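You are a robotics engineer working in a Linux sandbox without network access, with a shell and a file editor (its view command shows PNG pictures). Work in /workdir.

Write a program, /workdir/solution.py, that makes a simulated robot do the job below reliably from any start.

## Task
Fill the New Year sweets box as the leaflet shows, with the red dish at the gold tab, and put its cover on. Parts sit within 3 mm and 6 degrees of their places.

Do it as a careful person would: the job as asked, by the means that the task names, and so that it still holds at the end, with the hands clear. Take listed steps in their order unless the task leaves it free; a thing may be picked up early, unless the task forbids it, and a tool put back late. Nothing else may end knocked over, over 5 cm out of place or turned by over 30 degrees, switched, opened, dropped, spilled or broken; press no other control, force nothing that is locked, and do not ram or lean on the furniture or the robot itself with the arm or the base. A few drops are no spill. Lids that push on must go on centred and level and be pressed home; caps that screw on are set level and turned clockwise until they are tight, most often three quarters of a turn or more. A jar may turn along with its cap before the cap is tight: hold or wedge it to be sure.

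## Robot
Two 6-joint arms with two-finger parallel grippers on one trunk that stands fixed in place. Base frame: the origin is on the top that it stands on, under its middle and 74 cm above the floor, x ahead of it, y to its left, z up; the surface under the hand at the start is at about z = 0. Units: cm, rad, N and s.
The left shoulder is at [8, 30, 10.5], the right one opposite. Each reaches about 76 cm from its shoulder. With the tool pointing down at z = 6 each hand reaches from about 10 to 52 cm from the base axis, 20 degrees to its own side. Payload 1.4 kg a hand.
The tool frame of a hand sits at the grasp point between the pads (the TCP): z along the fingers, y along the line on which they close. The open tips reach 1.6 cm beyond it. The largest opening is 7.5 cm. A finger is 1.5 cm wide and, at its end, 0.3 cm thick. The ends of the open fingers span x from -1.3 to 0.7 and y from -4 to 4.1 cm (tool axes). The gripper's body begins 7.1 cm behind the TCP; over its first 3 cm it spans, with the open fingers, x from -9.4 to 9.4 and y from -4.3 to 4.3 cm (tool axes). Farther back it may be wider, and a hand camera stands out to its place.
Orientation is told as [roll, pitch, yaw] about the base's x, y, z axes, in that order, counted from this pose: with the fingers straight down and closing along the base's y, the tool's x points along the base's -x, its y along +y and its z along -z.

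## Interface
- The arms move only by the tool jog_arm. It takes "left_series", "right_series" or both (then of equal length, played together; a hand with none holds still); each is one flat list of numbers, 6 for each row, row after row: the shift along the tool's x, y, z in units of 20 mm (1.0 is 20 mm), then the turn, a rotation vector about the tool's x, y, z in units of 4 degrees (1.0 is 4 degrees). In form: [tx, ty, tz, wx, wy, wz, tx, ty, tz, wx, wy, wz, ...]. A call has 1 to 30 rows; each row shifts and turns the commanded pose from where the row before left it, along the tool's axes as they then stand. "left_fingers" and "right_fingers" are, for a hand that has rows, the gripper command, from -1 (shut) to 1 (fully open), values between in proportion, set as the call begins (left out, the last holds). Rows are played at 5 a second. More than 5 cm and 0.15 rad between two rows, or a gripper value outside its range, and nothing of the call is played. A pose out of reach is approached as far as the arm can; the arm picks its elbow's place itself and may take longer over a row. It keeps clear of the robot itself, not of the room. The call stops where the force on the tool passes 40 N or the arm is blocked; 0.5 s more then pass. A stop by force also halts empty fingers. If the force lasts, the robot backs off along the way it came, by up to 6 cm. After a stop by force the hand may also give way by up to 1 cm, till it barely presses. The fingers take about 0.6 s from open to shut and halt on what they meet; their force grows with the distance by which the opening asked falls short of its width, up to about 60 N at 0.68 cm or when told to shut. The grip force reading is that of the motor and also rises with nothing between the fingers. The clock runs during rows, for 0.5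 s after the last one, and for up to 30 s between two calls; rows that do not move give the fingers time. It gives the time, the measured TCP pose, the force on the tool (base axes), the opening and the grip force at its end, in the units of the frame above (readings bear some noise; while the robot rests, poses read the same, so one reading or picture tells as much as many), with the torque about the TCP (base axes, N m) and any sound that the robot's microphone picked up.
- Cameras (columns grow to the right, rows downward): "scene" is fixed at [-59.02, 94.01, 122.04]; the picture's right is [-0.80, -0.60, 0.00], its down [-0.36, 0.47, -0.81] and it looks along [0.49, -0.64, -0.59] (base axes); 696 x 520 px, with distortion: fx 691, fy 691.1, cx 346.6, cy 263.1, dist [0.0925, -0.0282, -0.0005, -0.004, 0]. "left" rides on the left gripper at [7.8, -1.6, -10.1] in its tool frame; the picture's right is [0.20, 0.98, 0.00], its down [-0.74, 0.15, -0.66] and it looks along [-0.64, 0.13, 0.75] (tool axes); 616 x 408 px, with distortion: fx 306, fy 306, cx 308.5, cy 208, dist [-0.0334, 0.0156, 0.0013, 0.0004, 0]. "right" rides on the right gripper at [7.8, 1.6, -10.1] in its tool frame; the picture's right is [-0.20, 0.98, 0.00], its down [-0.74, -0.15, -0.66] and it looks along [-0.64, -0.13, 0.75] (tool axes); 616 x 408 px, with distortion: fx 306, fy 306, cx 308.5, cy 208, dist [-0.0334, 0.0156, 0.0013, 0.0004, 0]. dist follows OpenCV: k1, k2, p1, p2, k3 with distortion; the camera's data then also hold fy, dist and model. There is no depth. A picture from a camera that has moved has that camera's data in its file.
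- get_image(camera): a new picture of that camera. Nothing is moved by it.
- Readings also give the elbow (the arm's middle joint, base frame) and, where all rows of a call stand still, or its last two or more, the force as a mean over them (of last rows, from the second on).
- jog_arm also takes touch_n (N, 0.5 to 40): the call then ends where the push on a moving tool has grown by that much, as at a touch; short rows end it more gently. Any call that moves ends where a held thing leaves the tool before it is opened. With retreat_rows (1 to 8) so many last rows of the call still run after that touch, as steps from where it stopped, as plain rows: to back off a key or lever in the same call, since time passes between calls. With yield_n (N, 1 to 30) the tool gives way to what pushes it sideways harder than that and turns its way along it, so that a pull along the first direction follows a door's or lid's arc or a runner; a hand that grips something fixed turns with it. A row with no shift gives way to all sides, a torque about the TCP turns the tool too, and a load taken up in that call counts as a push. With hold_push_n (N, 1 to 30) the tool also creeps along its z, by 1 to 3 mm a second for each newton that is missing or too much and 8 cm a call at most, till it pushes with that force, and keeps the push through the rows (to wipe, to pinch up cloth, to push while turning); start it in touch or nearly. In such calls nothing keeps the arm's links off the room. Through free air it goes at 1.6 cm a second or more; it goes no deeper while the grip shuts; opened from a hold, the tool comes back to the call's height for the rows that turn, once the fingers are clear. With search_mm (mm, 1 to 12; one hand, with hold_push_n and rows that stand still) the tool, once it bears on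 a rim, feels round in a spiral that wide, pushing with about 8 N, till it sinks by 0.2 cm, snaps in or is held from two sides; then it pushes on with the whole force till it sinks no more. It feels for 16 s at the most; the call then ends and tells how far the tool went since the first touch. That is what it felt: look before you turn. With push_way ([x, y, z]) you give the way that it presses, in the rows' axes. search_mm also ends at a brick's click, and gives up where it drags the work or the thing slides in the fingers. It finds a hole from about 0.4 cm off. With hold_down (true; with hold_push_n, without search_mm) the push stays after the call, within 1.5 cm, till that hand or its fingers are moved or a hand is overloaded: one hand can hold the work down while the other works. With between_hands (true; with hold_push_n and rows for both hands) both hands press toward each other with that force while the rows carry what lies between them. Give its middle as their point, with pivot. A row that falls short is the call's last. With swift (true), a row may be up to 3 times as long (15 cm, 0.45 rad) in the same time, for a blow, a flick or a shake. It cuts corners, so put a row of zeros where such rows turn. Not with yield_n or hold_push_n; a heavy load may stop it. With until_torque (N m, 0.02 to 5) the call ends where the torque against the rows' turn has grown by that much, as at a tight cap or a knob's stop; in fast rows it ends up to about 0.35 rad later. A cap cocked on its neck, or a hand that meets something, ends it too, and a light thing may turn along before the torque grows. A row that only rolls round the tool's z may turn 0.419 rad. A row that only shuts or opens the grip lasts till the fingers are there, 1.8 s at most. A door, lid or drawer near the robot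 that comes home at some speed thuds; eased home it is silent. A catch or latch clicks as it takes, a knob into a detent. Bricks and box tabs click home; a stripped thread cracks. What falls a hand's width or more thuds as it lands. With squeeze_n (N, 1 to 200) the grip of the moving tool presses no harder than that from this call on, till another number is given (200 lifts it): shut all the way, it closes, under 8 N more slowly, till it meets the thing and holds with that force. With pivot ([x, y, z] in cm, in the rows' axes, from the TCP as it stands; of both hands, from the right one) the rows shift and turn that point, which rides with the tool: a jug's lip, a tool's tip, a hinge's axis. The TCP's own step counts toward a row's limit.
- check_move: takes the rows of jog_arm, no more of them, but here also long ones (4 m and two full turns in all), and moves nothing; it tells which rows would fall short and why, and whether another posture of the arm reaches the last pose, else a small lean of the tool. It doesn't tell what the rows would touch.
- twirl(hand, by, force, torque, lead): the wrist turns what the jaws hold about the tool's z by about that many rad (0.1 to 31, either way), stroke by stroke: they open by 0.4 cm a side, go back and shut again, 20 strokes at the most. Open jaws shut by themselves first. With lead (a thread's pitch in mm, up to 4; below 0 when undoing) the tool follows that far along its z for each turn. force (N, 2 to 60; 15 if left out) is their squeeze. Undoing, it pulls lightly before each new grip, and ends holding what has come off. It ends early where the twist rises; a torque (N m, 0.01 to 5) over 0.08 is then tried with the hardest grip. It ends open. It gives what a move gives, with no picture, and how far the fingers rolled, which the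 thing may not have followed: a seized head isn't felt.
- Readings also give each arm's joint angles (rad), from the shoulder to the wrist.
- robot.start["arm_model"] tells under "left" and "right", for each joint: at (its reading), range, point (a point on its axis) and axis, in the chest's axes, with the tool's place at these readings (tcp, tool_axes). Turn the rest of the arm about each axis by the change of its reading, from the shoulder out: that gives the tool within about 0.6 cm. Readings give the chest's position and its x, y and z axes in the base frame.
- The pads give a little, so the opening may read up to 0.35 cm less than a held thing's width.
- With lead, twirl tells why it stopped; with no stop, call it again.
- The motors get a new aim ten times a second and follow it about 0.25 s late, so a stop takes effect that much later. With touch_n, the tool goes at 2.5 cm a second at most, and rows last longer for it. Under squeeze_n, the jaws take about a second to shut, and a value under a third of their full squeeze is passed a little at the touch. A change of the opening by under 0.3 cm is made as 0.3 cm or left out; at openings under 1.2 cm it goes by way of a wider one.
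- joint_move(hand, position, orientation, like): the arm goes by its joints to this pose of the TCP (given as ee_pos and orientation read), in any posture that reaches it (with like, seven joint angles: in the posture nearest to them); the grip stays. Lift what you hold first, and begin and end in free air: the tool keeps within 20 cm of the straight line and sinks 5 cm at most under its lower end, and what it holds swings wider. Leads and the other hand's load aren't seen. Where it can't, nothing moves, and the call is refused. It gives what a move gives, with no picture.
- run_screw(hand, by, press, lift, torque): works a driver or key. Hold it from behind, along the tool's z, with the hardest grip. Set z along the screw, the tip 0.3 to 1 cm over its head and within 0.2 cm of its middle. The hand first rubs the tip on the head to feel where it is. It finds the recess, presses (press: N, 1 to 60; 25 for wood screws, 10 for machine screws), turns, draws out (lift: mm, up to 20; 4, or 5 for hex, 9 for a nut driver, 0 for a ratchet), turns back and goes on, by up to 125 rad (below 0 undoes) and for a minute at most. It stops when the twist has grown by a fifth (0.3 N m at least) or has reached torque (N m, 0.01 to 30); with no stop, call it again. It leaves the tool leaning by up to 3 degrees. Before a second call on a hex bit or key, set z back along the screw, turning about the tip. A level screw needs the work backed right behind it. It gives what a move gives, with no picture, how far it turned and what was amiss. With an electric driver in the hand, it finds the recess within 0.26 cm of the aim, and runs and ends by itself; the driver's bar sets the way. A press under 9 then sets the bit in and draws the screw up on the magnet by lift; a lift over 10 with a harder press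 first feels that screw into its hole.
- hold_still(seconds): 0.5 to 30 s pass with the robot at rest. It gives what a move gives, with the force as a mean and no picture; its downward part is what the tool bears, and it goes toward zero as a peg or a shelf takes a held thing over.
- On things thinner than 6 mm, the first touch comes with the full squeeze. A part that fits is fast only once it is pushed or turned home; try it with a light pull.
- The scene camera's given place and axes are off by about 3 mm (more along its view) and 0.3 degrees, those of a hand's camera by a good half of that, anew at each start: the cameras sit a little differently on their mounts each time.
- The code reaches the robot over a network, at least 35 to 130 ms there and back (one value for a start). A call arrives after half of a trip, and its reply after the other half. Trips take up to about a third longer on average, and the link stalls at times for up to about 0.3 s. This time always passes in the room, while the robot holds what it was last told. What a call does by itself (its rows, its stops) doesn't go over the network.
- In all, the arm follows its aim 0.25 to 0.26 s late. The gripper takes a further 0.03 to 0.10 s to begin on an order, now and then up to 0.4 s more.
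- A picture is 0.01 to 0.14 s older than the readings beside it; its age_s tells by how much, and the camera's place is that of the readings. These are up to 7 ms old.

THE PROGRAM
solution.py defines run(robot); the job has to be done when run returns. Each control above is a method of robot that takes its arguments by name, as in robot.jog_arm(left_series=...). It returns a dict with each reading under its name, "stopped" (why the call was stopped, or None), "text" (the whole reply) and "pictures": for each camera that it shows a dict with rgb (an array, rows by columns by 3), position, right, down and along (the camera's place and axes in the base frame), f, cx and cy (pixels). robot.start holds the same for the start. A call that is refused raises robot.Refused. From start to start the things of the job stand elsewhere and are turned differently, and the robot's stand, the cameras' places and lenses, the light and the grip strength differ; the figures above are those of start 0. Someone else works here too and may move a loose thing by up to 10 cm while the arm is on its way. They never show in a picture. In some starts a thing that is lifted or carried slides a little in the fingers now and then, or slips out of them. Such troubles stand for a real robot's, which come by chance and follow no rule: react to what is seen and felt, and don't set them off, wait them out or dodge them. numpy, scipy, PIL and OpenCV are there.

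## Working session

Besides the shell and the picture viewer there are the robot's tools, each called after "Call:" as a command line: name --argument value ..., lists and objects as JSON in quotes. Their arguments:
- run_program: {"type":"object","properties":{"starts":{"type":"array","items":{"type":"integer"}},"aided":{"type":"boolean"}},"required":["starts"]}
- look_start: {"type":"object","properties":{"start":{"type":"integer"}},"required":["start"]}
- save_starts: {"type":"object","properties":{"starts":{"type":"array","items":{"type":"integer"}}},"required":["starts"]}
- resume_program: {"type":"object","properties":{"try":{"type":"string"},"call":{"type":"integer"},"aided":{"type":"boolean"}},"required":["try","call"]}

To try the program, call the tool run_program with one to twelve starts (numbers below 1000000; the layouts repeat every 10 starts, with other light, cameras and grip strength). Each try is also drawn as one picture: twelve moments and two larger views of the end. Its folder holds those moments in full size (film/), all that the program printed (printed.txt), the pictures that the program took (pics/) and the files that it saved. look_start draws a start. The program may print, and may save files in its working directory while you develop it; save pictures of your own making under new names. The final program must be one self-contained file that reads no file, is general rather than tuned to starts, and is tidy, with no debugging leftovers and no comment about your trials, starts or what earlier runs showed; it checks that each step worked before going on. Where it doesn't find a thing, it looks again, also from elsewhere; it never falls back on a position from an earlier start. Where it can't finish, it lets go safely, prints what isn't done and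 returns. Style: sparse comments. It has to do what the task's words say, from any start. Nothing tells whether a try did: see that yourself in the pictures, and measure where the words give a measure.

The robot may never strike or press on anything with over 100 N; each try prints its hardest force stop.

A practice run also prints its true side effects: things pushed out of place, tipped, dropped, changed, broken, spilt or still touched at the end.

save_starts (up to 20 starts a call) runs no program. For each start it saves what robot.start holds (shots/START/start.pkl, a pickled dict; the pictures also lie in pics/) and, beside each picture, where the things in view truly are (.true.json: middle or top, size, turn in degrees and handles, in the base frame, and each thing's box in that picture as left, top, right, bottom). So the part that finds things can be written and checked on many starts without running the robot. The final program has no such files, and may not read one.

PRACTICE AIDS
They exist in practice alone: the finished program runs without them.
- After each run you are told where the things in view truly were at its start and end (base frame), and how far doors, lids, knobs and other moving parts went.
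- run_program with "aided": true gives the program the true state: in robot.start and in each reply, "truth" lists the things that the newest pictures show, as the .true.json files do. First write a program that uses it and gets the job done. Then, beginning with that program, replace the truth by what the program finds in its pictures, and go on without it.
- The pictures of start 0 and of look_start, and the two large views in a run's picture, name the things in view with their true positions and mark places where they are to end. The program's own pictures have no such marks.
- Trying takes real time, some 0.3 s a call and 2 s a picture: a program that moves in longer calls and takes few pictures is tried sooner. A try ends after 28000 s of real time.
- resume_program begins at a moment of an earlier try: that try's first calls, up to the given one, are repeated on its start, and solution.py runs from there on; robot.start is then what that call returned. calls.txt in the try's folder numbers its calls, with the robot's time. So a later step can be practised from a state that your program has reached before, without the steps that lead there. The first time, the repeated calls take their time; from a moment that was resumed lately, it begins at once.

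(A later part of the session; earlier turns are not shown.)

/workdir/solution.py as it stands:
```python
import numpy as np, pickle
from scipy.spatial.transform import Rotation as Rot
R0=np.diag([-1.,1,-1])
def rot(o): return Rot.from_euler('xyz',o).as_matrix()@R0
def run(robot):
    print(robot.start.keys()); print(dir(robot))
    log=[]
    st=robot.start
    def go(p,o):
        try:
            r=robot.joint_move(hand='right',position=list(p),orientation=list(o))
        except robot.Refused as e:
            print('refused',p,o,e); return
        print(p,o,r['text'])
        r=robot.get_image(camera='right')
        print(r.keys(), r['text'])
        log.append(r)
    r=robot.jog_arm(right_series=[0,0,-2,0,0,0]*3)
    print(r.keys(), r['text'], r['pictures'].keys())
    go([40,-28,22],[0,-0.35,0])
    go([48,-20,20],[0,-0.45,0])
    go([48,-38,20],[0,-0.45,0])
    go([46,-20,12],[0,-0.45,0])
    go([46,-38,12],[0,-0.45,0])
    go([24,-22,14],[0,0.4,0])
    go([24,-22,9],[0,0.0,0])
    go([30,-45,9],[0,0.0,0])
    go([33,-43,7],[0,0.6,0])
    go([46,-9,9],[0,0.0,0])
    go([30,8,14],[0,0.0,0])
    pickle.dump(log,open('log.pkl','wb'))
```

Call:
run_program --starts '[0]' --aided true

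```text
start 0: the program ran to its end; ended at 10 s after 19 calls; force stops 0; side effects: none; picture: runs/003_start0/film.png
truly, at the start (base frame, cm): lacquer sweets box middle [29.0, -21.0, 1.5], turned -87.0 degrees; ginger dish middle [29.8, -64.0, 1.6], turned -102.0 degrees; lotus seed dish middle [47.0, -45.7, 1.6], turned 178.0 degrees; coconut dish middle [17.7, -42.3, 1.6], turned -175.0 degrees; melon seed dish middle [46.6, -62.1, 1.6], turned 4.0 degrees; kumquat dish middle [4.6, -59.8, 1.6], turned -125.0 degrees; winter melon dish middle [33.2, -43.4, 1.6], turned -106.0 degrees; peanut dish middle [50.0, -9.0, 2.5], turned -89.0 degrees; sweets box cover middle [28.5, 11.9, 4.2], turned -177.0 degrees
truly, at the end (base frame, cm): lacquer sweets box middle [29.0, -21.0, 1.5], turned -87.0 degrees; ginger dish middle [29.8, -64.0, 1.6], turned -102.0 degrees; lotus seed dish middle [47.0, -45.7, 1.6], turned 178.0 degrees; coconut dish middle [17.7, -42.3, 1.6], turned -175.0 degrees; melon seed dish middle [46.6, -62.1, 1.6], turned 4.0 degrees; kumquat dish middle [4.6, -59.8, 1.6], turned -125.0 degrees; winter melon dish middle [33.2, -43.4, 1.6], turned -106.0 degrees; peanut dish middle [50.0, -9.0, 2.5], turned -89.0 degrees; sweets box cover middle [28.5, 11.9, 4.2], turned -177.0 degrees; leaflet middle [65.2, -28.0, 13.3], turned -90.0 degrees
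e: [0.01, -0.01, 0.04]
left_opening: 7.51
left_finger_force: 0.1
left_joint angles: [0.009, 0.431, 0.0, 1.34, 1.379, 1.564, 0.01]
left_elbow: [19.01, 29.9, 34.5]
right_ee_pos: [46.39, -37.94, 11.64]
right_orientation: [-0.004, -0.44, -0.003]
right_wrist_force: [0.9, 0.4, 0.3]
right_ft_torque: [-0.04, 0.01, -0.01]
right_opening: 7.51
right_finger_force: 0.1
right_joint angles: [-0.208, 0.298, 0.0, 1.531, 0.88, 1.487, -0.185]
right_elbow: [15.59, -32.01, 35.7]
chest position: [-0.01, 0.01, 10.51]
chest axes: [[1.0, -0.0001, 0.0], [0.0001, 1.0, 0.0], [0.0, 0.0, 1.0]]
dict_keys(['stopped', 'text', 'taken', 'truth', 'pictures']) taken
refused [24, -22, 14] [0, 0.4, 0] it found no way there; nothing moved
[24, -22, 9] [0, 0.0, 0] clock: 8.6
left_ee_pos: [39.63, 29.55, 11.52]
left_orientation: [-0.007, 0.007, 0.002]
left_wrist_force: [-0.3, 0.5, 0.1]
left_ft_torque: [-0.01, 0.04, 0.02]
left_opening: 7.51
left_finger_force: 0.1
left_joint angles: [0.009, 0.431, 0.0, 1.34, 1.379, 1.564, 0.01]
left_elbow: [19.01, 29.9, 34.5]
right_ee_pos: [24.24, -21.97, 9.05]
right_orientation: [0.009, 0.002, -0.005]
right_wrist_force: [0.8, 0.8, -0.4]
right_ft_torque: [0.0, 0.02, -0.01]
right_opening: 7.51
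right_finger_force: 0.0
right_joint angles: [0.333, -0.112, 0.0, 2.068, 1.185, 1.562, 0.339]
right_elbow: [5.12, -30.3, 36.71]
chest position: [-0.01, 0.01, 10.51]
chest axes: [[1.0, 0.0, 0.0], [0.0, 1.0, 0.0], [0.0, 0.0, 1.0]]
dict_keys(['stopped', 'text', 'taken', 'truth', 'pictures']) taken
[30, -45, 9] [0, 0.0, 0] clock: 10.0
left_ee_pos: [39.63, 29.53, 11.52]
left_orientation: [-0.007, 0.007, 0.0]
left_wrist_force: [-0.6, -0.4, 0.4]
left_ft_torque: [-0.01, 0.04, 0.01]
left_opening: 7.51
left_finger_force: 0.2
left_joint angles: [0.009, 0.431, 0.0, 1.34, 1.379, 1.564, 0.01]
left_elbow: [19.01, 29.9, 34.5]
right_ee_pos: [30.03, -44.78, 8.99]
right_orientation: [-0.005, -0.009, 0.0]
right_wrist_force: [-1.8, 0.9, -0.7]
right_ft_torque: [-0.01, -0.01, -0.07]
right_opening: 7.51
right_finger_force: 0.0
right_joint angles: [-0.48, 0.182, 0.0, 1.763, 1.185, 1.571, -0.48]
right_elbow: [12.02, -33.1, 36.5]
chest position: [-0.01, 0.01, 10.51]
chest axes: [[1.0, -0.0001, 0.0], [0.0001, 1.0, 0.0], [0.0, 0.0, 1.0]]
dict_keys(['stopped', 'text', 'taken', 'truth', 'pictures']) taken
refused [33, -43, 7] [0, 0.6, 0] it found no way there; nothing moved
refused [46, -9, 9] [0, 0.0, 0] it found no way there; nothing moved
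refused [30, 8, 14] [0, 0.0, 0] it found no way there; nothing moved
```

```bash
cd /workdir; ls -R runs/003_start0; grep -v -E '^(left_|chest|right_elbow|right_op|right_fing|right_ft)' runs/003_start0/printed.txt; cat runs/003_start0/calls.txt
```

```text
runs/003_start0:
calls.txt
film
film.png
log.pkl
pics
printed.txt
solution.py

runs/003_start0/film:
00_0s.png
01_0s.png
02_0s.png
03_6s.png
04_6s.png
05_6s.png
06_6s.png
07_6s.png
08_6s.png
09_10s.png
10_10s.png
11_10s.png

runs/003_start0/pics:
000_left.json
000_left.png
000_right.json
000_right.png
000_scene.json
000_scene.png
003_right.json
003_right.png
005_right.json
005_right.png
007_right.json
007_right.png
010_right.json
010_right.png
012_right.json
012_right.png
015_right.json
015_right.png
017_right.json
017_right.png
dict_keys(['stopped', 'text', 'clock', 'left_ee_pos', 'left_orientation', 'left_wrist_force', 'left_ft_torque', 'left_opening', 'left_finger_force', 'left_joint angles', 'left_elbow', 'right_ee_pos', 'right_orientation', 'right_wrist_force', 'right_ft_torque', 'right_opening', 'right_finger_force', 'right_joint angles', 'right_elbow', 'chest position', 'chest axes', 'truth', 'pictures', 'arm_model'])
['Refused', '__class__', '__delattr__', '__dict__', '__dir__', '__doc__', '__eq__', '__firstlineno__', '__format__', '__ge__', '__getattr__', '__getattribute__', '__getstate__', '__gt__', '__hash__', '__init__', '__init_subclass__', '__le__', '__lt__', '__module__', '__ne__', '__new__', '__reduce__', '__reduce_ex__', '__repr__', '__setattr__', '__sizeof__', '__static_attributes__', '__str__', '__subclasshook__', '__weakref__', '_answer', '_n', 'start']
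dict_keys(['stopped', 'text', 'clock', 'left_ee_pos', 'left_orientation', 'left_wrist_force', 'left_ft_torque', 'left_opening', 'left_finger_force', 'left_joint angles', 'left_elbow', 'right_ee_pos', 'right_orientation', 'right_wrist_force', 'right_ft_torque', 'right_opening', 'right_finger_force', 'right_joint angles', 'right_elbow', 'right hand out of reach, approached as far as the arm can', "right joints allow a turn about the tool's z of", 'chest position', 'chest axes', 'truth', 'pictures']) clock: 1.0
right_ee_pos: [16.2, -54.07, 17.85]
right_orientation: [-0.021, -0.004, 0.002]
right_wrist_force: [0.5, 1.1, -0.9]
right_joint angles: [-1.021, 0.035, 0.0, 1.574, 1.51, 1.58, -1.023]
right hand out of reach, approached as far as the arm can: row 2 (row 2: joint 4 at its end (1 is at the shoulder); short by 2.5 cm and 0.0 rad)
right joints allow a turn about the tool's z of: [3.316, -0.873]
[40, -28, 22] [0, -0.35, 0] clock: 2.5
right_ee_pos: [39.71, -28.19, 21.89]
right_orientation: [-0.002, -0.344, 0.0]
right_wrist_force: [-1.8, 0.1, -1.2]
right_joint angles: [0.058, 0.168, 0.0, 1.258, 1.372, 1.592, 0.054]
dict_keys(['stopped', 'text', 'taken', 'truth', 'pictures']) taken
[48, -20, 20] [0, -0.45, 0] clock: 3.6
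right_ee_pos: [47.86, -20.12, 20.16]
right_orientation: [0.003, -0.454, 0.005]
right_wrist_force: [-0.7, -0.2, -2.4]
right_joint angles: [0.25, 0.433, 0.0, 1.002, 1.264, 1.674, 0.22]
dict_keys(['stopped', 'text', 'taken', 'truth', 'pictures']) taken
[48, -38, 20] [0, -0.45, 0] clock: 4.8
right_ee_pos: [48.18, -38.0, 19.77]
right_orientation: [-0.002, -0.442, -0.004]
right_wrist_force: [1.6, -0.8, 1.2]
right_joint angles: [-0.201, 0.436, 0.0, 1.012, 1.258, 1.487, -0.18]
dict_keys(['stopped', 'text', 'taken', 'truth', 'pictures']) taken
[46, -20, 12] [0, -0.45, 0] clock: 6.0
right_ee_pos: [46.17, -19.99, 11.79]
right_orientation: [0.0, -0.436, 0.002]
right_wrist_force: [2.3, -0.2, 1.2]
right_joint angles: [0.264, 0.318, 0.0, 1.499, 0.904, 1.681, 0.237]
dict_keys(['stopped', 'text', 'taken', 'truth', 'pictures']) taken
[46, -38, 12] [0, -0.45, 0] clock: 7.2
right_ee_pos: [46.39, -37.94, 11.64]
right_orientation: [-0.004, -0.44, -0.003]
right_wrist_force: [0.9, 0.4, 0.3]
right_joint angles: [-0.208, 0.298, 0.0, 1.531, 0.88, 1.487, -0.185]
dict_keys(['stopped', 'text', 'taken', 'truth', 'pictures']) taken
refused [24, -22, 14] [0, 0.4, 0] it found no way there; nothing moved
[24, -22, 9] [0, 0.0, 0] clock: 8.6
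right_ee_pos: [24.24, -21.97, 9.05]
right_orientation: [0.009, 0.002, -0.005]
right_wrist_force: [0.8, 0.8, -0.4]
right_joint angles: [0.333, -0.112, 0.0, 2.068, 1.185, 1.562, 0.339]
dict_keys(['stopped', 'text', 'taken', 'truth', 'pictures']) taken
[30, -45, 9] [0, 0.0, 0] clock: 10.0
right_ee_pos: [30.03, -44.78, 8.99]
right_orientation: [-0.005, -0.009, 0.0]
right_wrist_force: [-1.8, 0.9, -0.7]
right_joint angles: [-0.48, 0.182, 0.0, 1.763, 1.185, 1.571, -0.48]
dict_keys(['stopped', 'text', 'taken', 'truth', 'pictures']) taken
refused [33, -43, 7] [0, 0.6, 0] it found no way there; nothing moved
refused [46, -9, 9] [0, 0.0, 0] it found no way there; nothing moved
refused [30, 8, 14] [0, 0.0, 0] it found no way there; nothing moved
1 1.0 s jog_arm
2 2.5 s joint_move
3 2.6 s get_image
4 3.6 s joint_move
5 3.7 s get_image
6 4.8 s joint_move
7 4.9 s get_image
8 6.0 s joint_move
9 6.1 s get_image
10 7.2 s joint_move
11 7.3 s get_image
12 8.6 s joint_move
13 8.7 s get_image
14 10.0 s joint_move
15 10.1 s get_image
```

View /workdir/runs/003_start0/film.png

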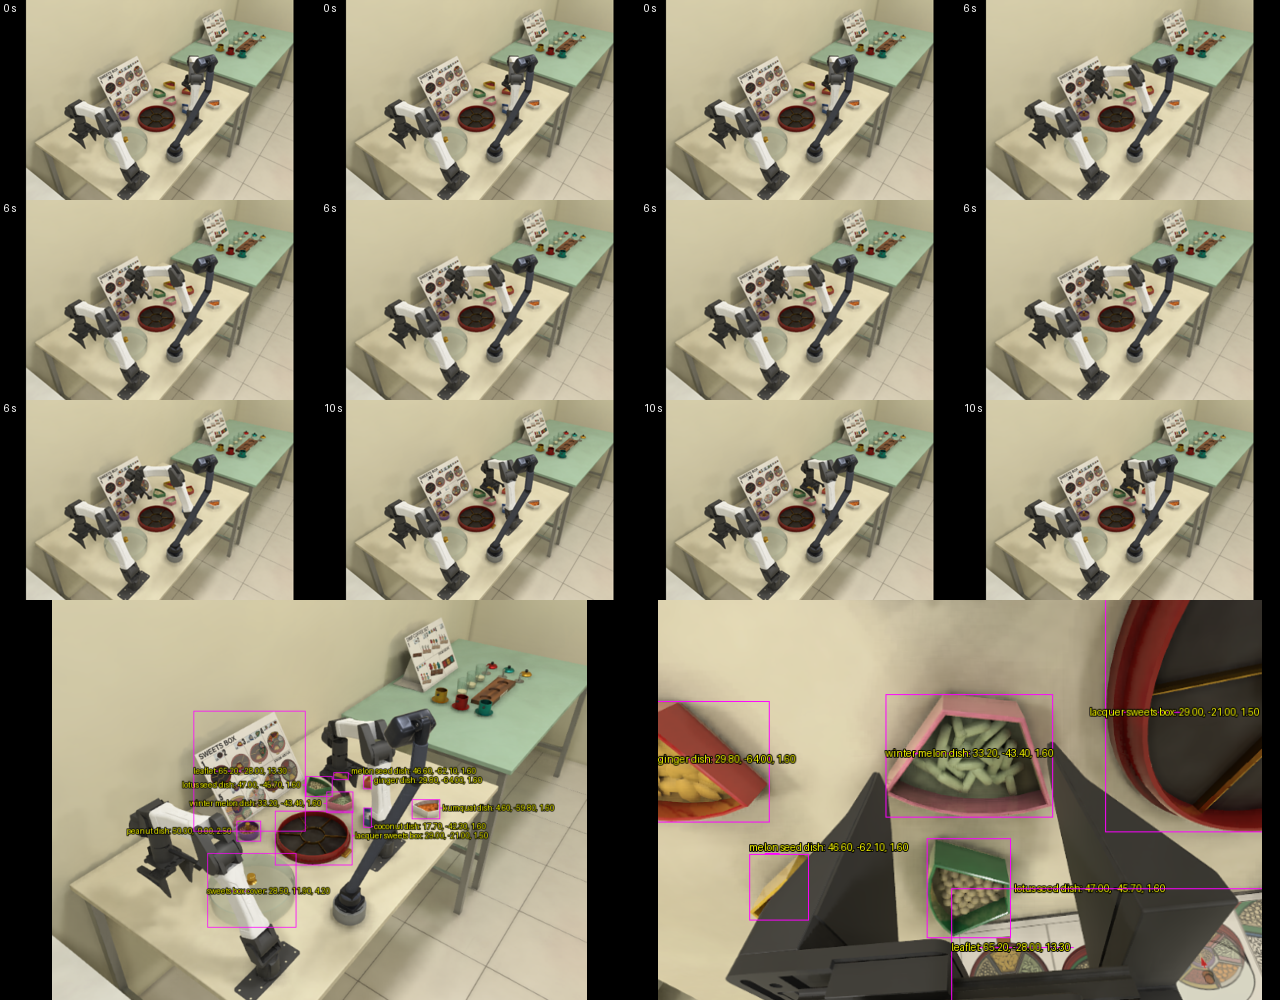

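```bash
cd /workdir; cat > mont.py <<'E'
import sys,cv2,numpy as np
def mont(files,out,cols=3,scale=1.0,flip=False,label=True):
    ims=[]
    for f in files:
        im=cv2.imread(f) if isinstance(f,str) else f
        if flip: im=np.ascontiguousarray(im[::-1,::-1])
        if scale!=1: im=cv2.resize(im,None,fx=scale,fy=scale,interpolation=cv2.INTER_CUBIC if scale>1 else cv2.INTER_AREA)
        if label and isinstance(f,str): cv2.putText(im,f.split('/')[-1][:-4],(4,14),0,0.5,(255,0,255),1)
        ims.append(im)
    h=max(i.shape[0] for i in ims);w=max(i.shape[1] for i in ims)
    rows=(len(ims)+cols-1)//cols
    M=np.zeros((rows*h,cols*w,3),np.uint8)
    for k,i in enumerate(ims):
        M[k//cols*h:k//cols*h+i.shape[0],k%cols*w:k%cols*w+i.shape[1]]=i
    cv2.imwrite(out,M)
if __name__=='__main__':
    mont(sys.argv[5:],sys.argv[1],int(sys.argv[2]),float(sys.argv[3]),bool(int(sys.argv[4])))
E
python3 mont.py /tmp/a.png 2 1.5 1 runs/003_start0/pics/0{03,05,07,10,12,15}_right.png
```

```text
(no output)
```

View /tmp/a.png

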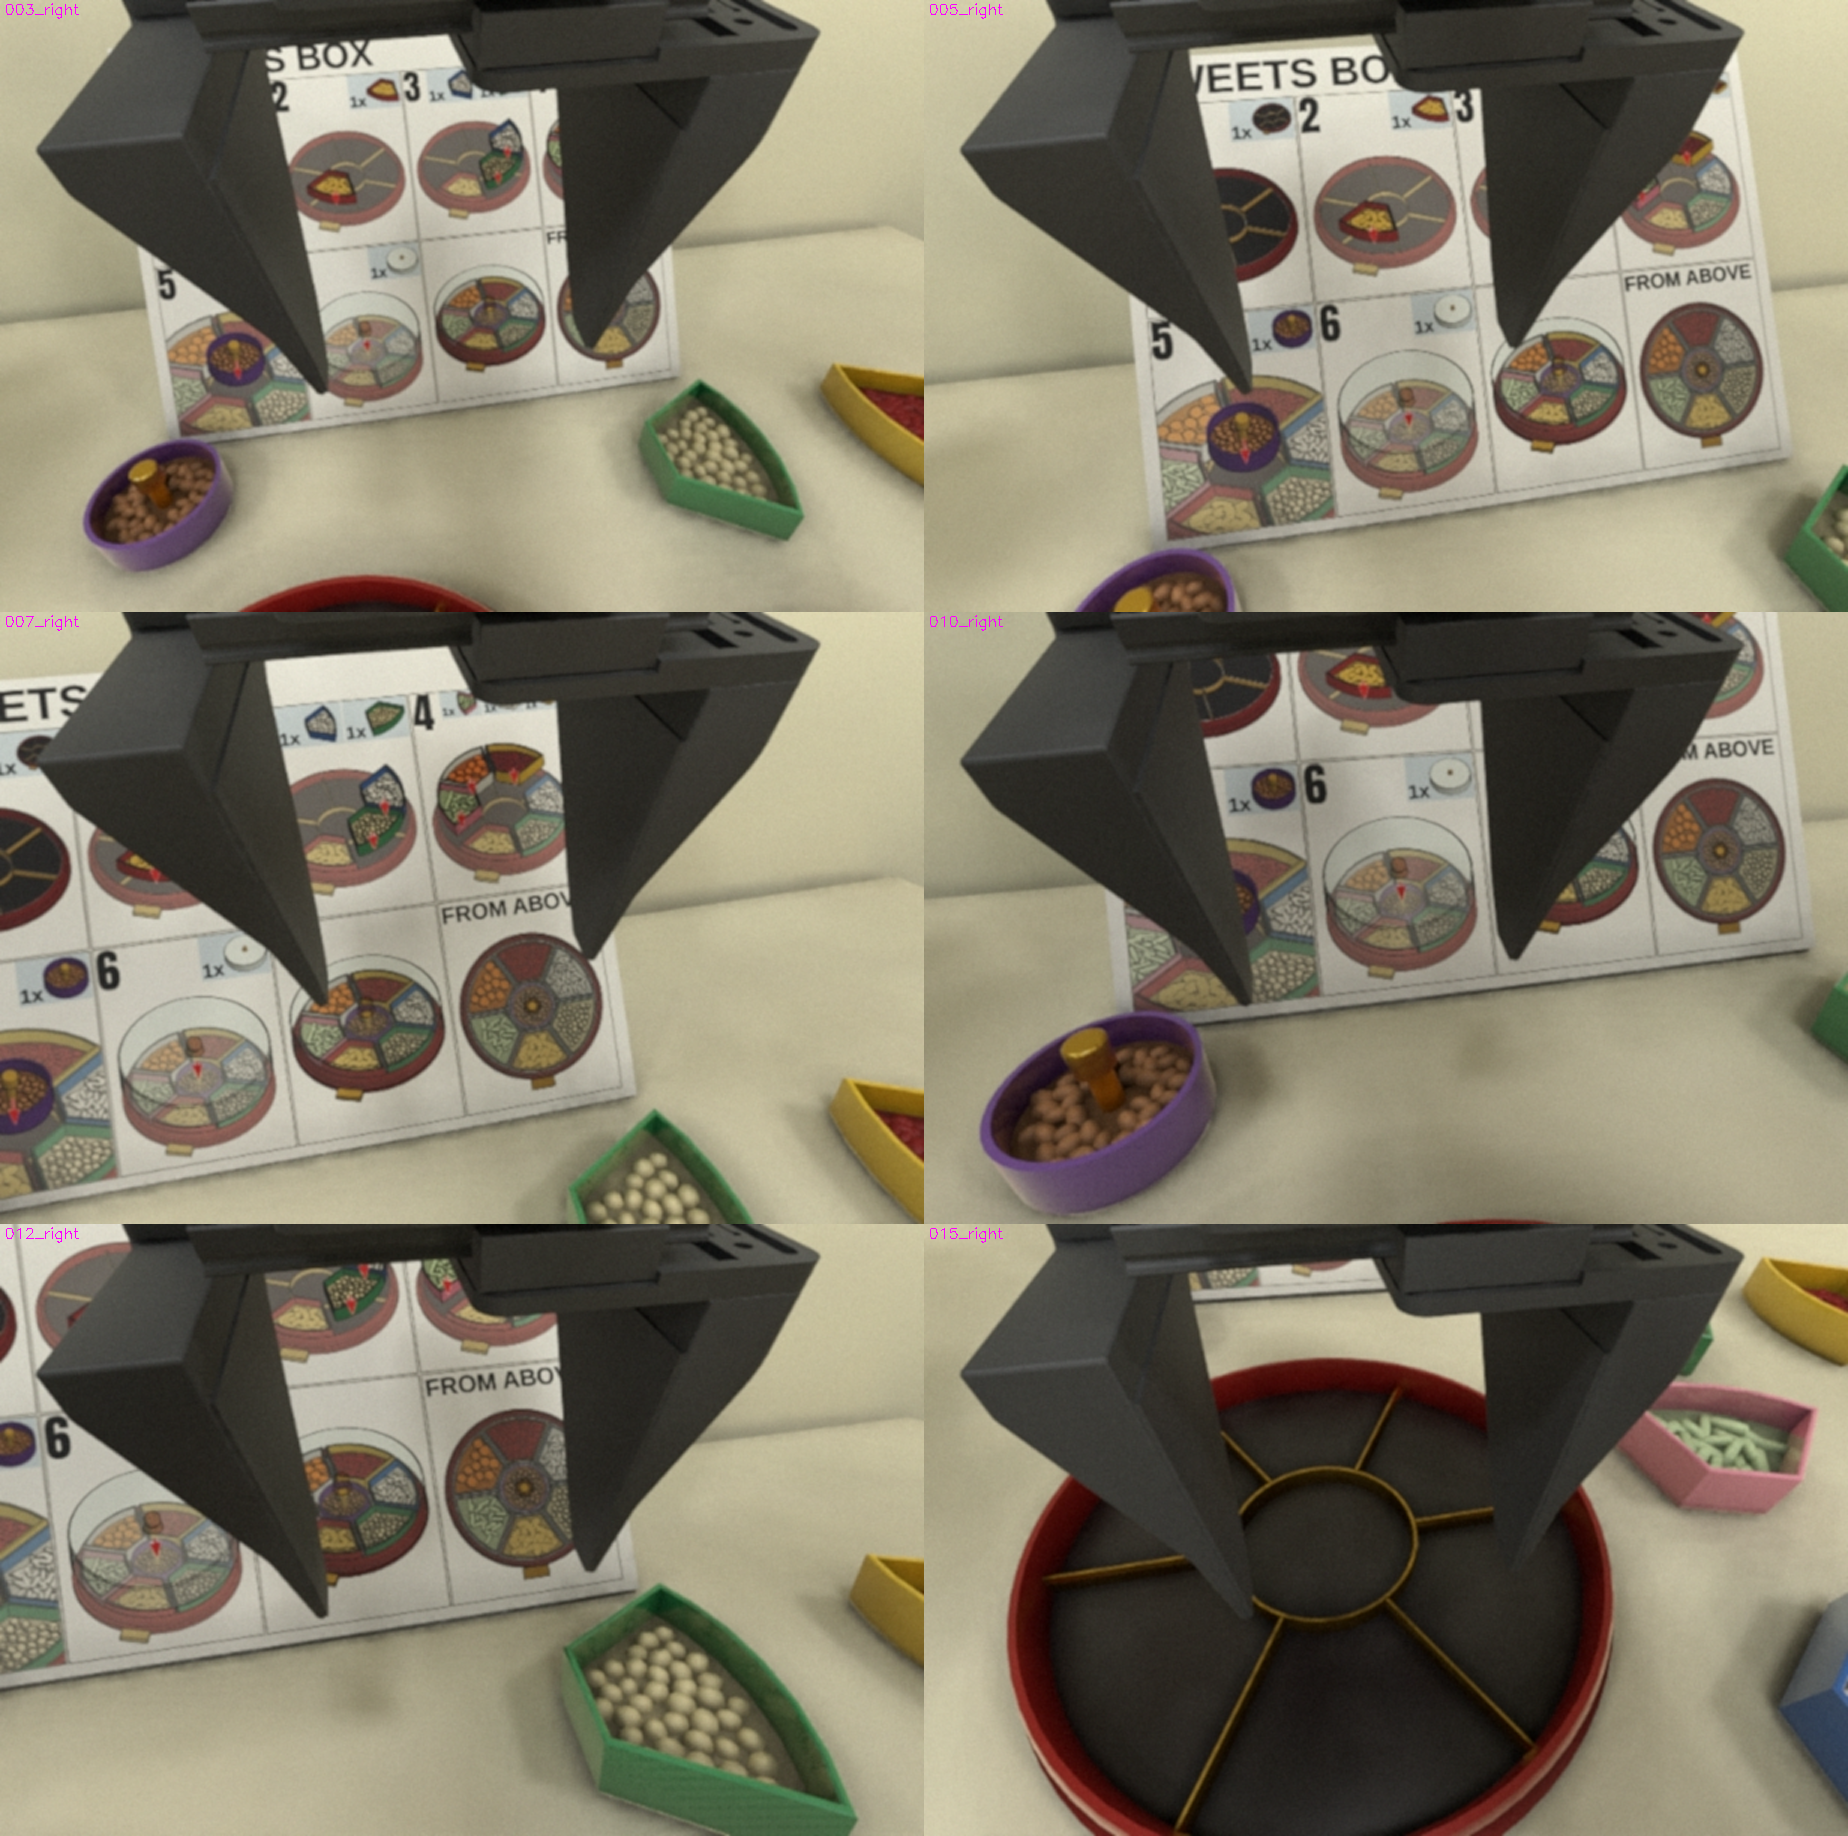

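```bash
cd /workdir
cat > kin.py <<'E'
import numpy as np, pickle
import cv2
from scipy.spatial.transform import Rotation as Rot
R0=np.diag([-1.,1,-1])
def rot(o): return Rot.from_euler('xyz',o).as_matrix()@R0
def pose(p,R):
    T=np.eye(4);T[:3,:3]=R;T[:3,3]=p;return T
def inv(T): return pose(-T[:3,:3].T@T[:3,3],T[:3,:3].T)
def rv(v): return cv2.Rodrigues(np.asarray(v,float))[0]
def vr(R): return Rot.from_matrix(R).as_rotvec()
def Rz(a): return rv([0,0,a])
def Ry(a): return rv([0,a,0])
def Rx(a): return rv([a,0,0])
def wrap(a): return (a+np.pi)%(2*np.pi)-np.pi
class Kin:
    """Joints: azimuth, shoulder, elbow, wrist pitch, wrist side tilt, roll."""
    def __init__(s,start,side):
        m=start['arm_model'][side]; use=[0,1,3,4,5,6]
        s.at=np.array(m['at'])[use]; s.rng=np.array(m['range'])[use]
        s.pt=np.array(m['point'])[use]+start['chest position']; ax=np.array(m['axis'])[use]
        s.ax=ax/np.linalg.norm(ax,axis=1)[:,None]
        s.T0=pose(np.array(m['tcp'])+start['chest position'],Rot.from_matrix(np.array(m['tool_axes']).T).as_matrix())
        p,a=s.pt,s.ax
        s.W=p[5]+a[5]*((p[4]-p[5])@a[5])
        s.w=(inv(s.T0)@np.r_[s.W,1])[:3]
        s.rad=np.cross(a[1],[0,0,1.])
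        s.az=np.arctan2(s.rad[1],s.rad[0])
        pl=lambda v:complex(v[2],v@s.rad)
        s.l=[pl(p[1]-p[0]),pl(p[2]-p[1]),pl(p[3]-p[2]),pl(s.W-p[3])]
    def fk(s,q,frames=False):
        T=np.eye(4);F=[]
        for d,p,a in zip(np.asarray(q)-s.at,s.pt,s.ax):
            R=rv(a*d);T=T@pose(p-R@p,R);F.append(T)
        return (T@s.T0,F) if frames else T@s.T0
    def ik(s,T,margin=0.0):
        W=T[:3,:3]@s.w+T[:3,3]-s.pt[0]
        turn=np.arctan2(W[1],W[0])-s.az
        D=Rz(-turn)@T[:3,:3]@s.T0[:3,:3].T
        a1,a4,a5=s.ax[1],s.ax[4],s.ax[5]
        z=D@a5
        A,B=a1@a5,a1@np.cross(a4,a5)
        d4=np.arcsin(np.clip(a1@z*np.sign(B),-1,1))-np.arctan(A/B)
        z0=rv(a4*d4)@a5
        pitch=np.angle(complex(z[2],z@s.rad)/complex(z0[2],z0@s.rad))
        d5=vr((rv(a1*pitch)@rv(a4*d4)).T@D)@a5
        v=complex(W[2],np.hypot(W[0],W[1]))-s.l[0]-s.l[3]*np.exp(1j*pitch)
        L1,L2=abs(s.l[1]),abs(s.l[2])
        c=(abs(v)**2-L1*L1-L2*L2)/(2*L1*L2)
        if abs(c)>1: return None
        e=np.arccos(c)
        u=np.angle(v)-np.angle(L1+L2*np.exp(1j*e))
        d1=u-np.angle(s.l[1]); d2=u+e-np.angle(s.l[2])-d1
        q=s.at+[turn*s.ax[0][2],d1,d2,pitch-d1-d2,d4,d5]
        mid=s.rng.mean(1); q=mid+wrap(q-mid)
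        if (q<s.rng[:,0]+margin).any() or (q>s.rng[:,1]-margin).any(): return None
        return q
E
cat > t1.py <<'E'
from kin import *
st=pickle.load(open('shots/0/start.pkl','rb'))
np.set_printoptions(precision=3,suppress=True)
for side in('right','left'):
    k=Kin(st,side);print(k.w,np.abs(k.l))
    e=[]
    for i in range(300):
        q=np.random.uniform([-1,-.5,.6,-1,.6,-2],[1,1.2,2.2,1.5,2.5,2]);q2=k.ik(k.fk(q))
        e.append(np.abs(q-q2).max() if q2 is not None else 9)
    print(np.percentile(e,[50,90,99]))
k=Kin(st,'right')
print(k.fk([0.333,-0.112,2.068,1.185,1.562,0.339])[:3,3],k.fk([0.25,0.433,1.002,1.264,1.674,0.22])[:3,3])
for roll in (0,1.57):
  for th in (-20,-10,0,10,20,30,40,50,60):
    s=''
    for z in (2.5,6,10,14,18,22):
        ok=[d for d in np.arange(2,75,.5) if k.ik(pose([6+d,-30,z],Ry(-np.radians(th))@Rz(roll)@R0),0.03) is not None]
        s+=f' z{z}:'+(f'{ok[0]:.0f}-{ok[-1]:.0f}' if ok else '-')
    print(roll,th,s)
E
python3 t1.py
```

```text
[ -4.395  -0.    -16.638] [ 4.553 26.4   25.229  7.398]
[0. 0. 9.]
[ -4.397  -0.006 -16.63 ] [ 4.553 26.4   25.222  7.402]
[0. 0. 9.]
[ 24.247 -21.972   9.08 ] [ 47.798 -20.097  20.177]
0 -20  z2.5:2-34 z6:2-30 z10:6-23 z14:- z18:- z22:-
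0 -10  z2.5:2-40 z6:2-38 z10:5-32 z14:18-20 z18:- z22:-
0 0  z2.5:2-46 z6:2-44 z10:4-40 z14:10-35 z18:- z22:-
0 10  z2.5:2-50 z6:2-49 z10:4-47 z14:8-44 z18:14-38 z22:-
0 20  z2.5:2-55 z6:2-54 z10:4-52 z14:6-50 z18:10-46 z22:15-40
0 30  z2.5:6-60 z6:5-58 z10:5-56 z14:6-54 z18:8-52 z22:10-48
0 40  z2.5:10-64 z6:8-62 z10:8-61 z14:8-59 z18:8-56 z22:8-54
0 50  z2.5:15-68 z6:14-67 z10:10-66 z14:10-64 z18:10-62 z22:10-59
0 60  z2.5:26-72 z6:18-70 z10:16-70 z14:12-68 z18:12-66 z22:12-64
1.57 -20  z2.5:2-36 z6:3-32 z10:16-20 z14:- z18:- z22:-
1.57 -10  z2.5:2-44 z6:3-41 z10:10-36 z14:- z18:- z22:-
1.57 0  z2.5:2-50 z6:3-48 z10:8-44 z14:14-39 z18:- z22:-
1.57 10  z2.5:2-55 z6:4-54 z10:7-52 z14:10-48 z18:16-43 z22:-
1.57 20  z2.5:2-60 z6:6-58 z10:8-56 z14:10-54 z18:12-52 z22:17-47
1.57 30  z2.5:2-64 z6:8-62 z10:10-61 z14:10-59 z18:12-56 z22:14-54
1.57 40  z2.5:2-68 z6:10-66 z10:12-66 z14:12-64 z18:13-62 z22:14-59
1.57 50  z2.5:2-71 z6:12-70 z10:13-70 z14:14-68 z18:14-66 z22:14-64
1.57 60  z2.5:2-74 z6:12-74 z10:14-72 z14:15-72 z18:15-70 z22:16-68
```

```bash
cd /workdir; cat > mot0.py <<'E'
LOG=[]
class Arm:
    def __init__(s,robot,side):
        s.robot,s.side=robot,side; s.k=Kin(robot.start,side); s.note(robot.start); s.cmd=s.T.copy()
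    def note(s,r):
        s.r=r; s.T=pose(r[s.side+'_ee_pos'],rot(r[s.side+'_orientation'])); s.q=np.array(r[s.side+'_joint angles'])[[0,1,3,4,5,6]]
    def rows(s,path,**kw):
        rows=[];c=s.cmd
        for T in path:
            d=inv(c)@T; rows.append(np.r_[d[:3,3]/2,np.degrees(vr(d[:3,:3]))/4]); c=T
        for i in range(0,len(rows),30):
            r=s.robot.jog_arm(**{s.side+'_series':[float(x) for x in np.ravel(rows[i:i+30])]},**kw); s.note(r)
            ex=[k for k in r if 'reach' in k]
            if r['stopped'] or ex: print('STOP',r['stopped'],[r[k] for k in ex])
        s.cmd=c
        d=inv(c)@s.T
        LOG.append(dict(kind='move',side=s.side,cmd=c,T=s.T,q=s.q,f=r[s.side+'_wrist_force']))
        return r
    def goto(s,T,step=3.,**kw):
        q1=s.k.ik(T,0.01); q0=s.k.ik(s.cmd)
        if q1 is None: print('no ik',T[:3,3]); return False
        if q0 is None: q0=s.q
        n=1
        while True:
            P=[s.cmd]+[s.k.fk(q0+(q1-q0)*t) for t in np.arange(1,n)/n]+[T]
            D=[inv(a)@b for a,b in zip(P,P[1:])]
            if max(np.linalg.norm(d[:3,3]) for d in D)<step and max(np.linalg.norm(vr(d[:3,:3])) for d in D)<0.14: break
            n+=1
        s.rows(P[1:]+[T],**kw)
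        print(s.side,'at',np.round(T[:3,3],1),'err',np.round(s.T[:3,3]-T[:3,3],2),np.round(np.degrees(vr(s.T[:3,:3]@T[:3,:3].T)),1),'f',s.r[s.side+'_wrist_force'],'minz',round(min(p[2,3] for p in P),1))
        return True
    def snap(s,tag=''):
        r=s.robot.get_image(camera=s.side); p=r['pictures'][s.side]
        LOG.append(dict(kind='pic',side=s.side,pic=p,T=s.T,q=s.q,truth=r.get('truth'),tag=tag,opening=s.r[s.side+'_opening']))
        return p
    def aim(s,p,yaw=0,tilt=0,side=0):
        az=np.arctan2(p[1]-s.k.pt[0][1],p[0]-s.k.pt[0][0])
        return pose(p,Rz(az)@Rx(np.radians(side))@Ry(-np.radians(tilt))@Rz(np.radians(yaw))@R0)
E
cat > e1.py <<'E'
def run(robot):
    R=Arm(robot,'right');L=Arm(robot,'left')
    def v(A,p,yaw,tilt,tag,side=0):
        if A.goto(A.aim(p,yaw,tilt,side)): A.snap(tag)
    R.goto(R.aim([22,-45,13]))
    for p,y,t in [([22,-24,14],0,0),([18,-26,9],0,0),([29,-21,14],90,0),([29,-21,14],-90,0),([29,-15,9],-90,0),([29,-28,9],90,0),([30,-21,8],0,0),([36,-19,7],0,0),([18,-25,5],0,30),([24,-22,22],0,25)]:
        v(R,p,y,t,'box')
    R.goto(R.aim([30,-40,12]))
    for p,y,t in [([33,-43,8],0,0),([36,-44,6],0,0),([33,-46,7],100,0),([33,-40,7],-70,0),([33,-46,12],100,0),([29,-42,5],0,35),([29,-62,7],0,0),([30,-64,7],100,0),([30,-64,7],-90,0),([8,-60,8],0,0),([18,-42,8],0,0)]:
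        v(R,p,y,t,'dish')
    R.goto(R.aim([35,-22,12]))
    for p,y,t in [([47,-10,8],0,15),([46,-11,6],0,45),([49,-11,8],70,15)]:
        v(R,p,y,t,'peanut')
    R.goto(R.aim([30,-22,14]))
    for p,y,t in [([24,4,13],0,10),([24,2,9],0,45),([26,8,12],0,10)]:
        v(R,p,y,t,'cover')
    R.goto(R.aim([30,-22,14],0,10))
    for p,y,t in [([27,14,13],0,0),([28,12,12],-80,0),([28,12,12],90,0),([27,16,20],0,30)]:
        v(L,p,y,t,'cover')
    L.goto(L.aim([36,14,17],0,40)); 
    pickle.dump(LOG,open('log.pkl','wb'))
E
cat kin.py mot0.py e1.py > solution.py
```

```text
(no output)
```

Call:
run_program --starts '[0]' --aided true

```text
start 0: the program ran to its end; ended at 106 s after 68 calls; force stops 0; side effects: none; picture: runs/004_start0/film.png
truly, at the start (base frame, cm): lacquer sweets box middle [29.0, -21.0, 1.5], turned -87.0 degrees; ginger dish middle [29.8, -64.0, 1.6], turned -102.0 degrees; lotus seed dish middle [47.0, -45.7, 1.6], turned 178.0 degrees; coconut dish middle [17.7, -42.3, 1.6], turned -175.0 degrees; melon seed dish middle [46.6, -62.1, 1.6], turned 4.0 degrees; kumquat dish middle [4.6, -59.8, 1.6], turned -125.0 degrees; winter melon dish middle [33.2, -43.4, 1.6], turned -106.0 degrees; peanut dish middle [50.0, -9.0, 2.5], turned -89.0 degrees; sweets box cover middle [28.5, 11.9, 4.2], turned -177.0 degrees
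truly, at the end (base frame, cm): lacquer sweets box middle [29.0, -21.0, 1.5], turned -87.0 degrees; ginger dish middle [29.8, -64.0, 1.6], turned -102.0 degrees; lotus seed dish middle [47.0, -45.7, 1.6], turned 178.0 degrees; coconut dish middle [17.7, -42.3, 1.6], turned -175.0 degrees; kumquat dish middle [4.6, -59.8, 1.6], turned -125.0 degrees; winter melon dish middle [33.2, -43.4, 1.6], turned -106.0 degrees; peanut dish middle [50.0, -9.0, 2.5], turned -89.0 degrees; sweets box cover middle [28.5, 11.9, 4.2], turned -177.0 degrees; leaflet middle [65.2, -28.0, 13.3], turned -90.0 degrees
 6.25 19.72 11.14] [ -2.1 -10.7  34.7] f [0.6, -0.1, 1.1] minz 6.0
right at [ 33. -40.   7.] err [ 2.83 18.69 10.6 ] [ -2.6 -10.9  36. ] f [0.9, 1.0, 0.9] minz 7.0
right at [ 33. -46.  12.] err [ 5.62 19.76 11.29] [ -2.2 -13.1  34.7] f [0.0, -0.5, -0.5] minz 7.0
right at [ 29. -42.   5.] err [ 5.02 16.92 10.24] [ -2.5 -11.1  35.7] f [1.0, 0.4, 0.5] minz 5.0
STOP None ['row 8 (row 8: joint 4 at its end (1 is at the shoulder); short by 1.8 cm and 0.07 rad)']
right at [ 29. -62.   7.] err [16.86 21.91 12.96] [ -7.  -17.2  37.7] f [-2.1, 1.3, -1.7] minz 5.0
right at [ 30. -64.   7.] err [16.64 23.08 12.59] [ -3.9 -13.6  36.7] f [0.6, 0.9, -0.8] minz 7.0
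right at [ 30. -64.   7.] err [16.52 23.28 13.24] [ -4.8 -13.9  38.1] f [-1.0, 0.0, -0.8] minz 7.0
right at [  8. -60.   8.] err [19.24  8.87  7.92] [ -3.8 -13.3  37. ] f [0.9, -1.3, 1.0] minz 7.0
right at [ 18. -42.   8.] err [ 6.09 11.36  7.54] [ -3.8 -13.8  37.1] f [0.8, -0.3, -0.8] minz 8.0
right at [ 35. -22.  12.] err [-10.53  17.37   7.81] [ -3.8 -14.   36.6] f [-0.6, -1.3, -0.7] minz 8.0
right at [ 47. -10.   8.] err [-19.5   22.06   8.86] [ -4.  -13.7  36.4] f [-2.0, -2.9, -2.2] minz 8.0
right at [ 46. -11.   6.] err [-18.03  22.22   8.3 ] [ -4.8 -13.6  37. ] f [-0.1, 2.2, -0.3] minz 6.0
right at [ 49. -11.   8.] err [-19.23  23.58   9.24] [ -3.9 -13.8  36.6] f [0.0, -2.0, -0.8] minz 6.0
right at [ 30. -22.  14.] err [-9.53 15.05  6.59] [ -4.1 -14.8  37.5] f [0.1, 2.0, 0.9] minz 8.0
STOP None ["row 11 (row 11: the arm would meet the robot's body; short by 0.6 cm and 0.017 rad)"]
right at [24.  4. 13.] err [-22.74   4.89   2.02] [ -5.  -14.   35.8] f [0.8, -2.9, -0.9] minz 13.0
right at [24.  2.  9.] err [-21.23   6.94   3.21] [ -1.5 -13.7  35.6] f [-1.3, 3.3, 0.7] minz 9.0
STOP None ["row 3 (row 3: the arm would meet the robot's body; short by 1.3 cm and 0.122 rad)"]
right at [26.  8. 12.] err [-24.08   3.5    1.01] [ 17.4 -17.3  37.8] f [0.4, -0.7, -1.0] minz 9.0
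right at [ 30. -22.  14.] err [-6.42 12.63 -2.95] [ 16.7 -17.4  37.3] f [0.8, 0.6, 1.6] minz 12.0
left at [27. 14. 13.] err [ 0.19 -0.12 -0.13] [-0.3  0.7  0.6] f [1.4, -0.7, 0.7] minz 11.5
left at [28. 12. 12.] err [ 0.13  0.04 -0.12] [0.2 0.5 0.8] f [0.4, -1.4, 0.3] minz 12.0
left at [28. 12. 12.] err [ 0.16 -0.1  -0.07] [ 0.1  0.1 -0.8] f [0.9, -0.2, 0.4] minz 12.0
left at [27. 16. 20.] err [0.11 0.12 0.05] [0.2 0.5 0.6] f [0.9, -0.5, 1.0] minz 12.0
left at [36. 14. 17.] err [-0.14  0.01  0.53] [-0.1 -0.4 -0. ] f [0.3, 0.1, 0.0] minz 17.0
```

```bash
cd /workdir; head -16 runs/004_start0/printed.txt
```

```text
right at [ 22. -45.  13.] err [ 0.05 -0.3  -0.03] [-0.4  0.   0.2] f [1.5, -0.6, 0.4] minz 12.5
right at [ 22. -24.  14.] err [0.29 0.04 0.01] [ 0.4 -0.2 -1. ] f [0.5, 0.5, 0.1] minz 13.0
right at [ 18. -26.   9.] err [0.02 0.13 0.08] [0.1 0.1 0.2] f [2.2, 0.6, -0.5] minz 9.0
right at [ 29. -21.  14.] err [-0.06 -0.12 -0.17] [ 0.   0.  -0.5] f [-0.1, -0.3, -0.6] minz 9.0
right at [ 29. -21.  14.] err [-0.15  0.06 -0.18] [-0.1  0.3  0.5] f [-1.7, 0.3, -1.0] minz 14.0
right at [ 29. -15.   9.] err [-0.03 -0.05  0.42] [ 0.4 -0.7 -0.3] f [0.0, -0.6, 0.9] minz 9.0
right at [ 29. -28.   9.] err [0.27 0.19 0.02] [-0.1  0.1 -0.3] f [0.6, 0.8, -0.1] minz 9.0
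right at [ 30. -21.   8.] err [-0.21 -0.26 -0.01] [-0.1  0.3  0.2] f [-1.1, -0.3, -0.9] minz 8.0
right at [ 36. -19.   7.] err [-0.12 -0.22 -0.03] [ 0.1 -0.4  0.2] f [-1.9, -0.3, -0.3] minz 7.0
STOP None ["row 7 (row 7: the arm would meet the robot's body; short by 1.6 cm and 0.035 rad)"]
right at [ 18. -25.   5.] err [3.93 1.2  4.66] [-3.7  8.6 -1.5] f [-0.1, 1.1, 0.5] minz 5.0
STOP None ['row 7 (row 7: joint 4 at its end (1 is at the shoulder); short by 0.9 cm and 0.0 rad)']
right at [ 24. -22.  22.] err [6.02 1.91 2.31] [-3.   7.1 -1. ] f [-0.4, -0.4, -1.2] minz 5.0
STOP None ['row 3 (row 3: joint 4 at its end (1 is at the shoulder); short by 2.3 cm and 0.105 rad)']
right at [ 30. -40.  12.] err [ 2.58 17.17 10.16] [ -2.  -12.8  35.8] f [-1.7, -0.2, 0.0] minz 12.0
right at [ 33. -43.   8.] err [ 3.77 19.23 11.14] [ -2.4 -11.1  35.6] f [-1.2, -0.1, -0.7] minz 8.0
```

```bash
cd /workdir; ls runs/004_start0/pics/*.png | xargs -n1 basename | tr '\n' ' '; python3 mont.py /tmp/a.png 3 1.0 1 $(ls runs/004_start0/pics/*_right.png | sed -n 2,9p) $(ls runs/004_start0/pics/*_left.png | tail -4)
```

```text
000_left.png 000_right.png 000_scene.png 003_right.png 006_right.png 008_right.png 011_right.png 013_right.png 016_right.png 018_right.png 020_right.png 023_right.png 025_right.png 028_right.png 031_right.png 033_right.png 036_right.png 038_right.png 041_right.png 044_right.png 046_right.png 049_right.png 051_right.png 054_right.png 058_right.png 060_right.png 062_right.png 066_right.png 068_right.png 071_right.png 075_left.png 077_left.png 080_left.png 082_left.png 
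```

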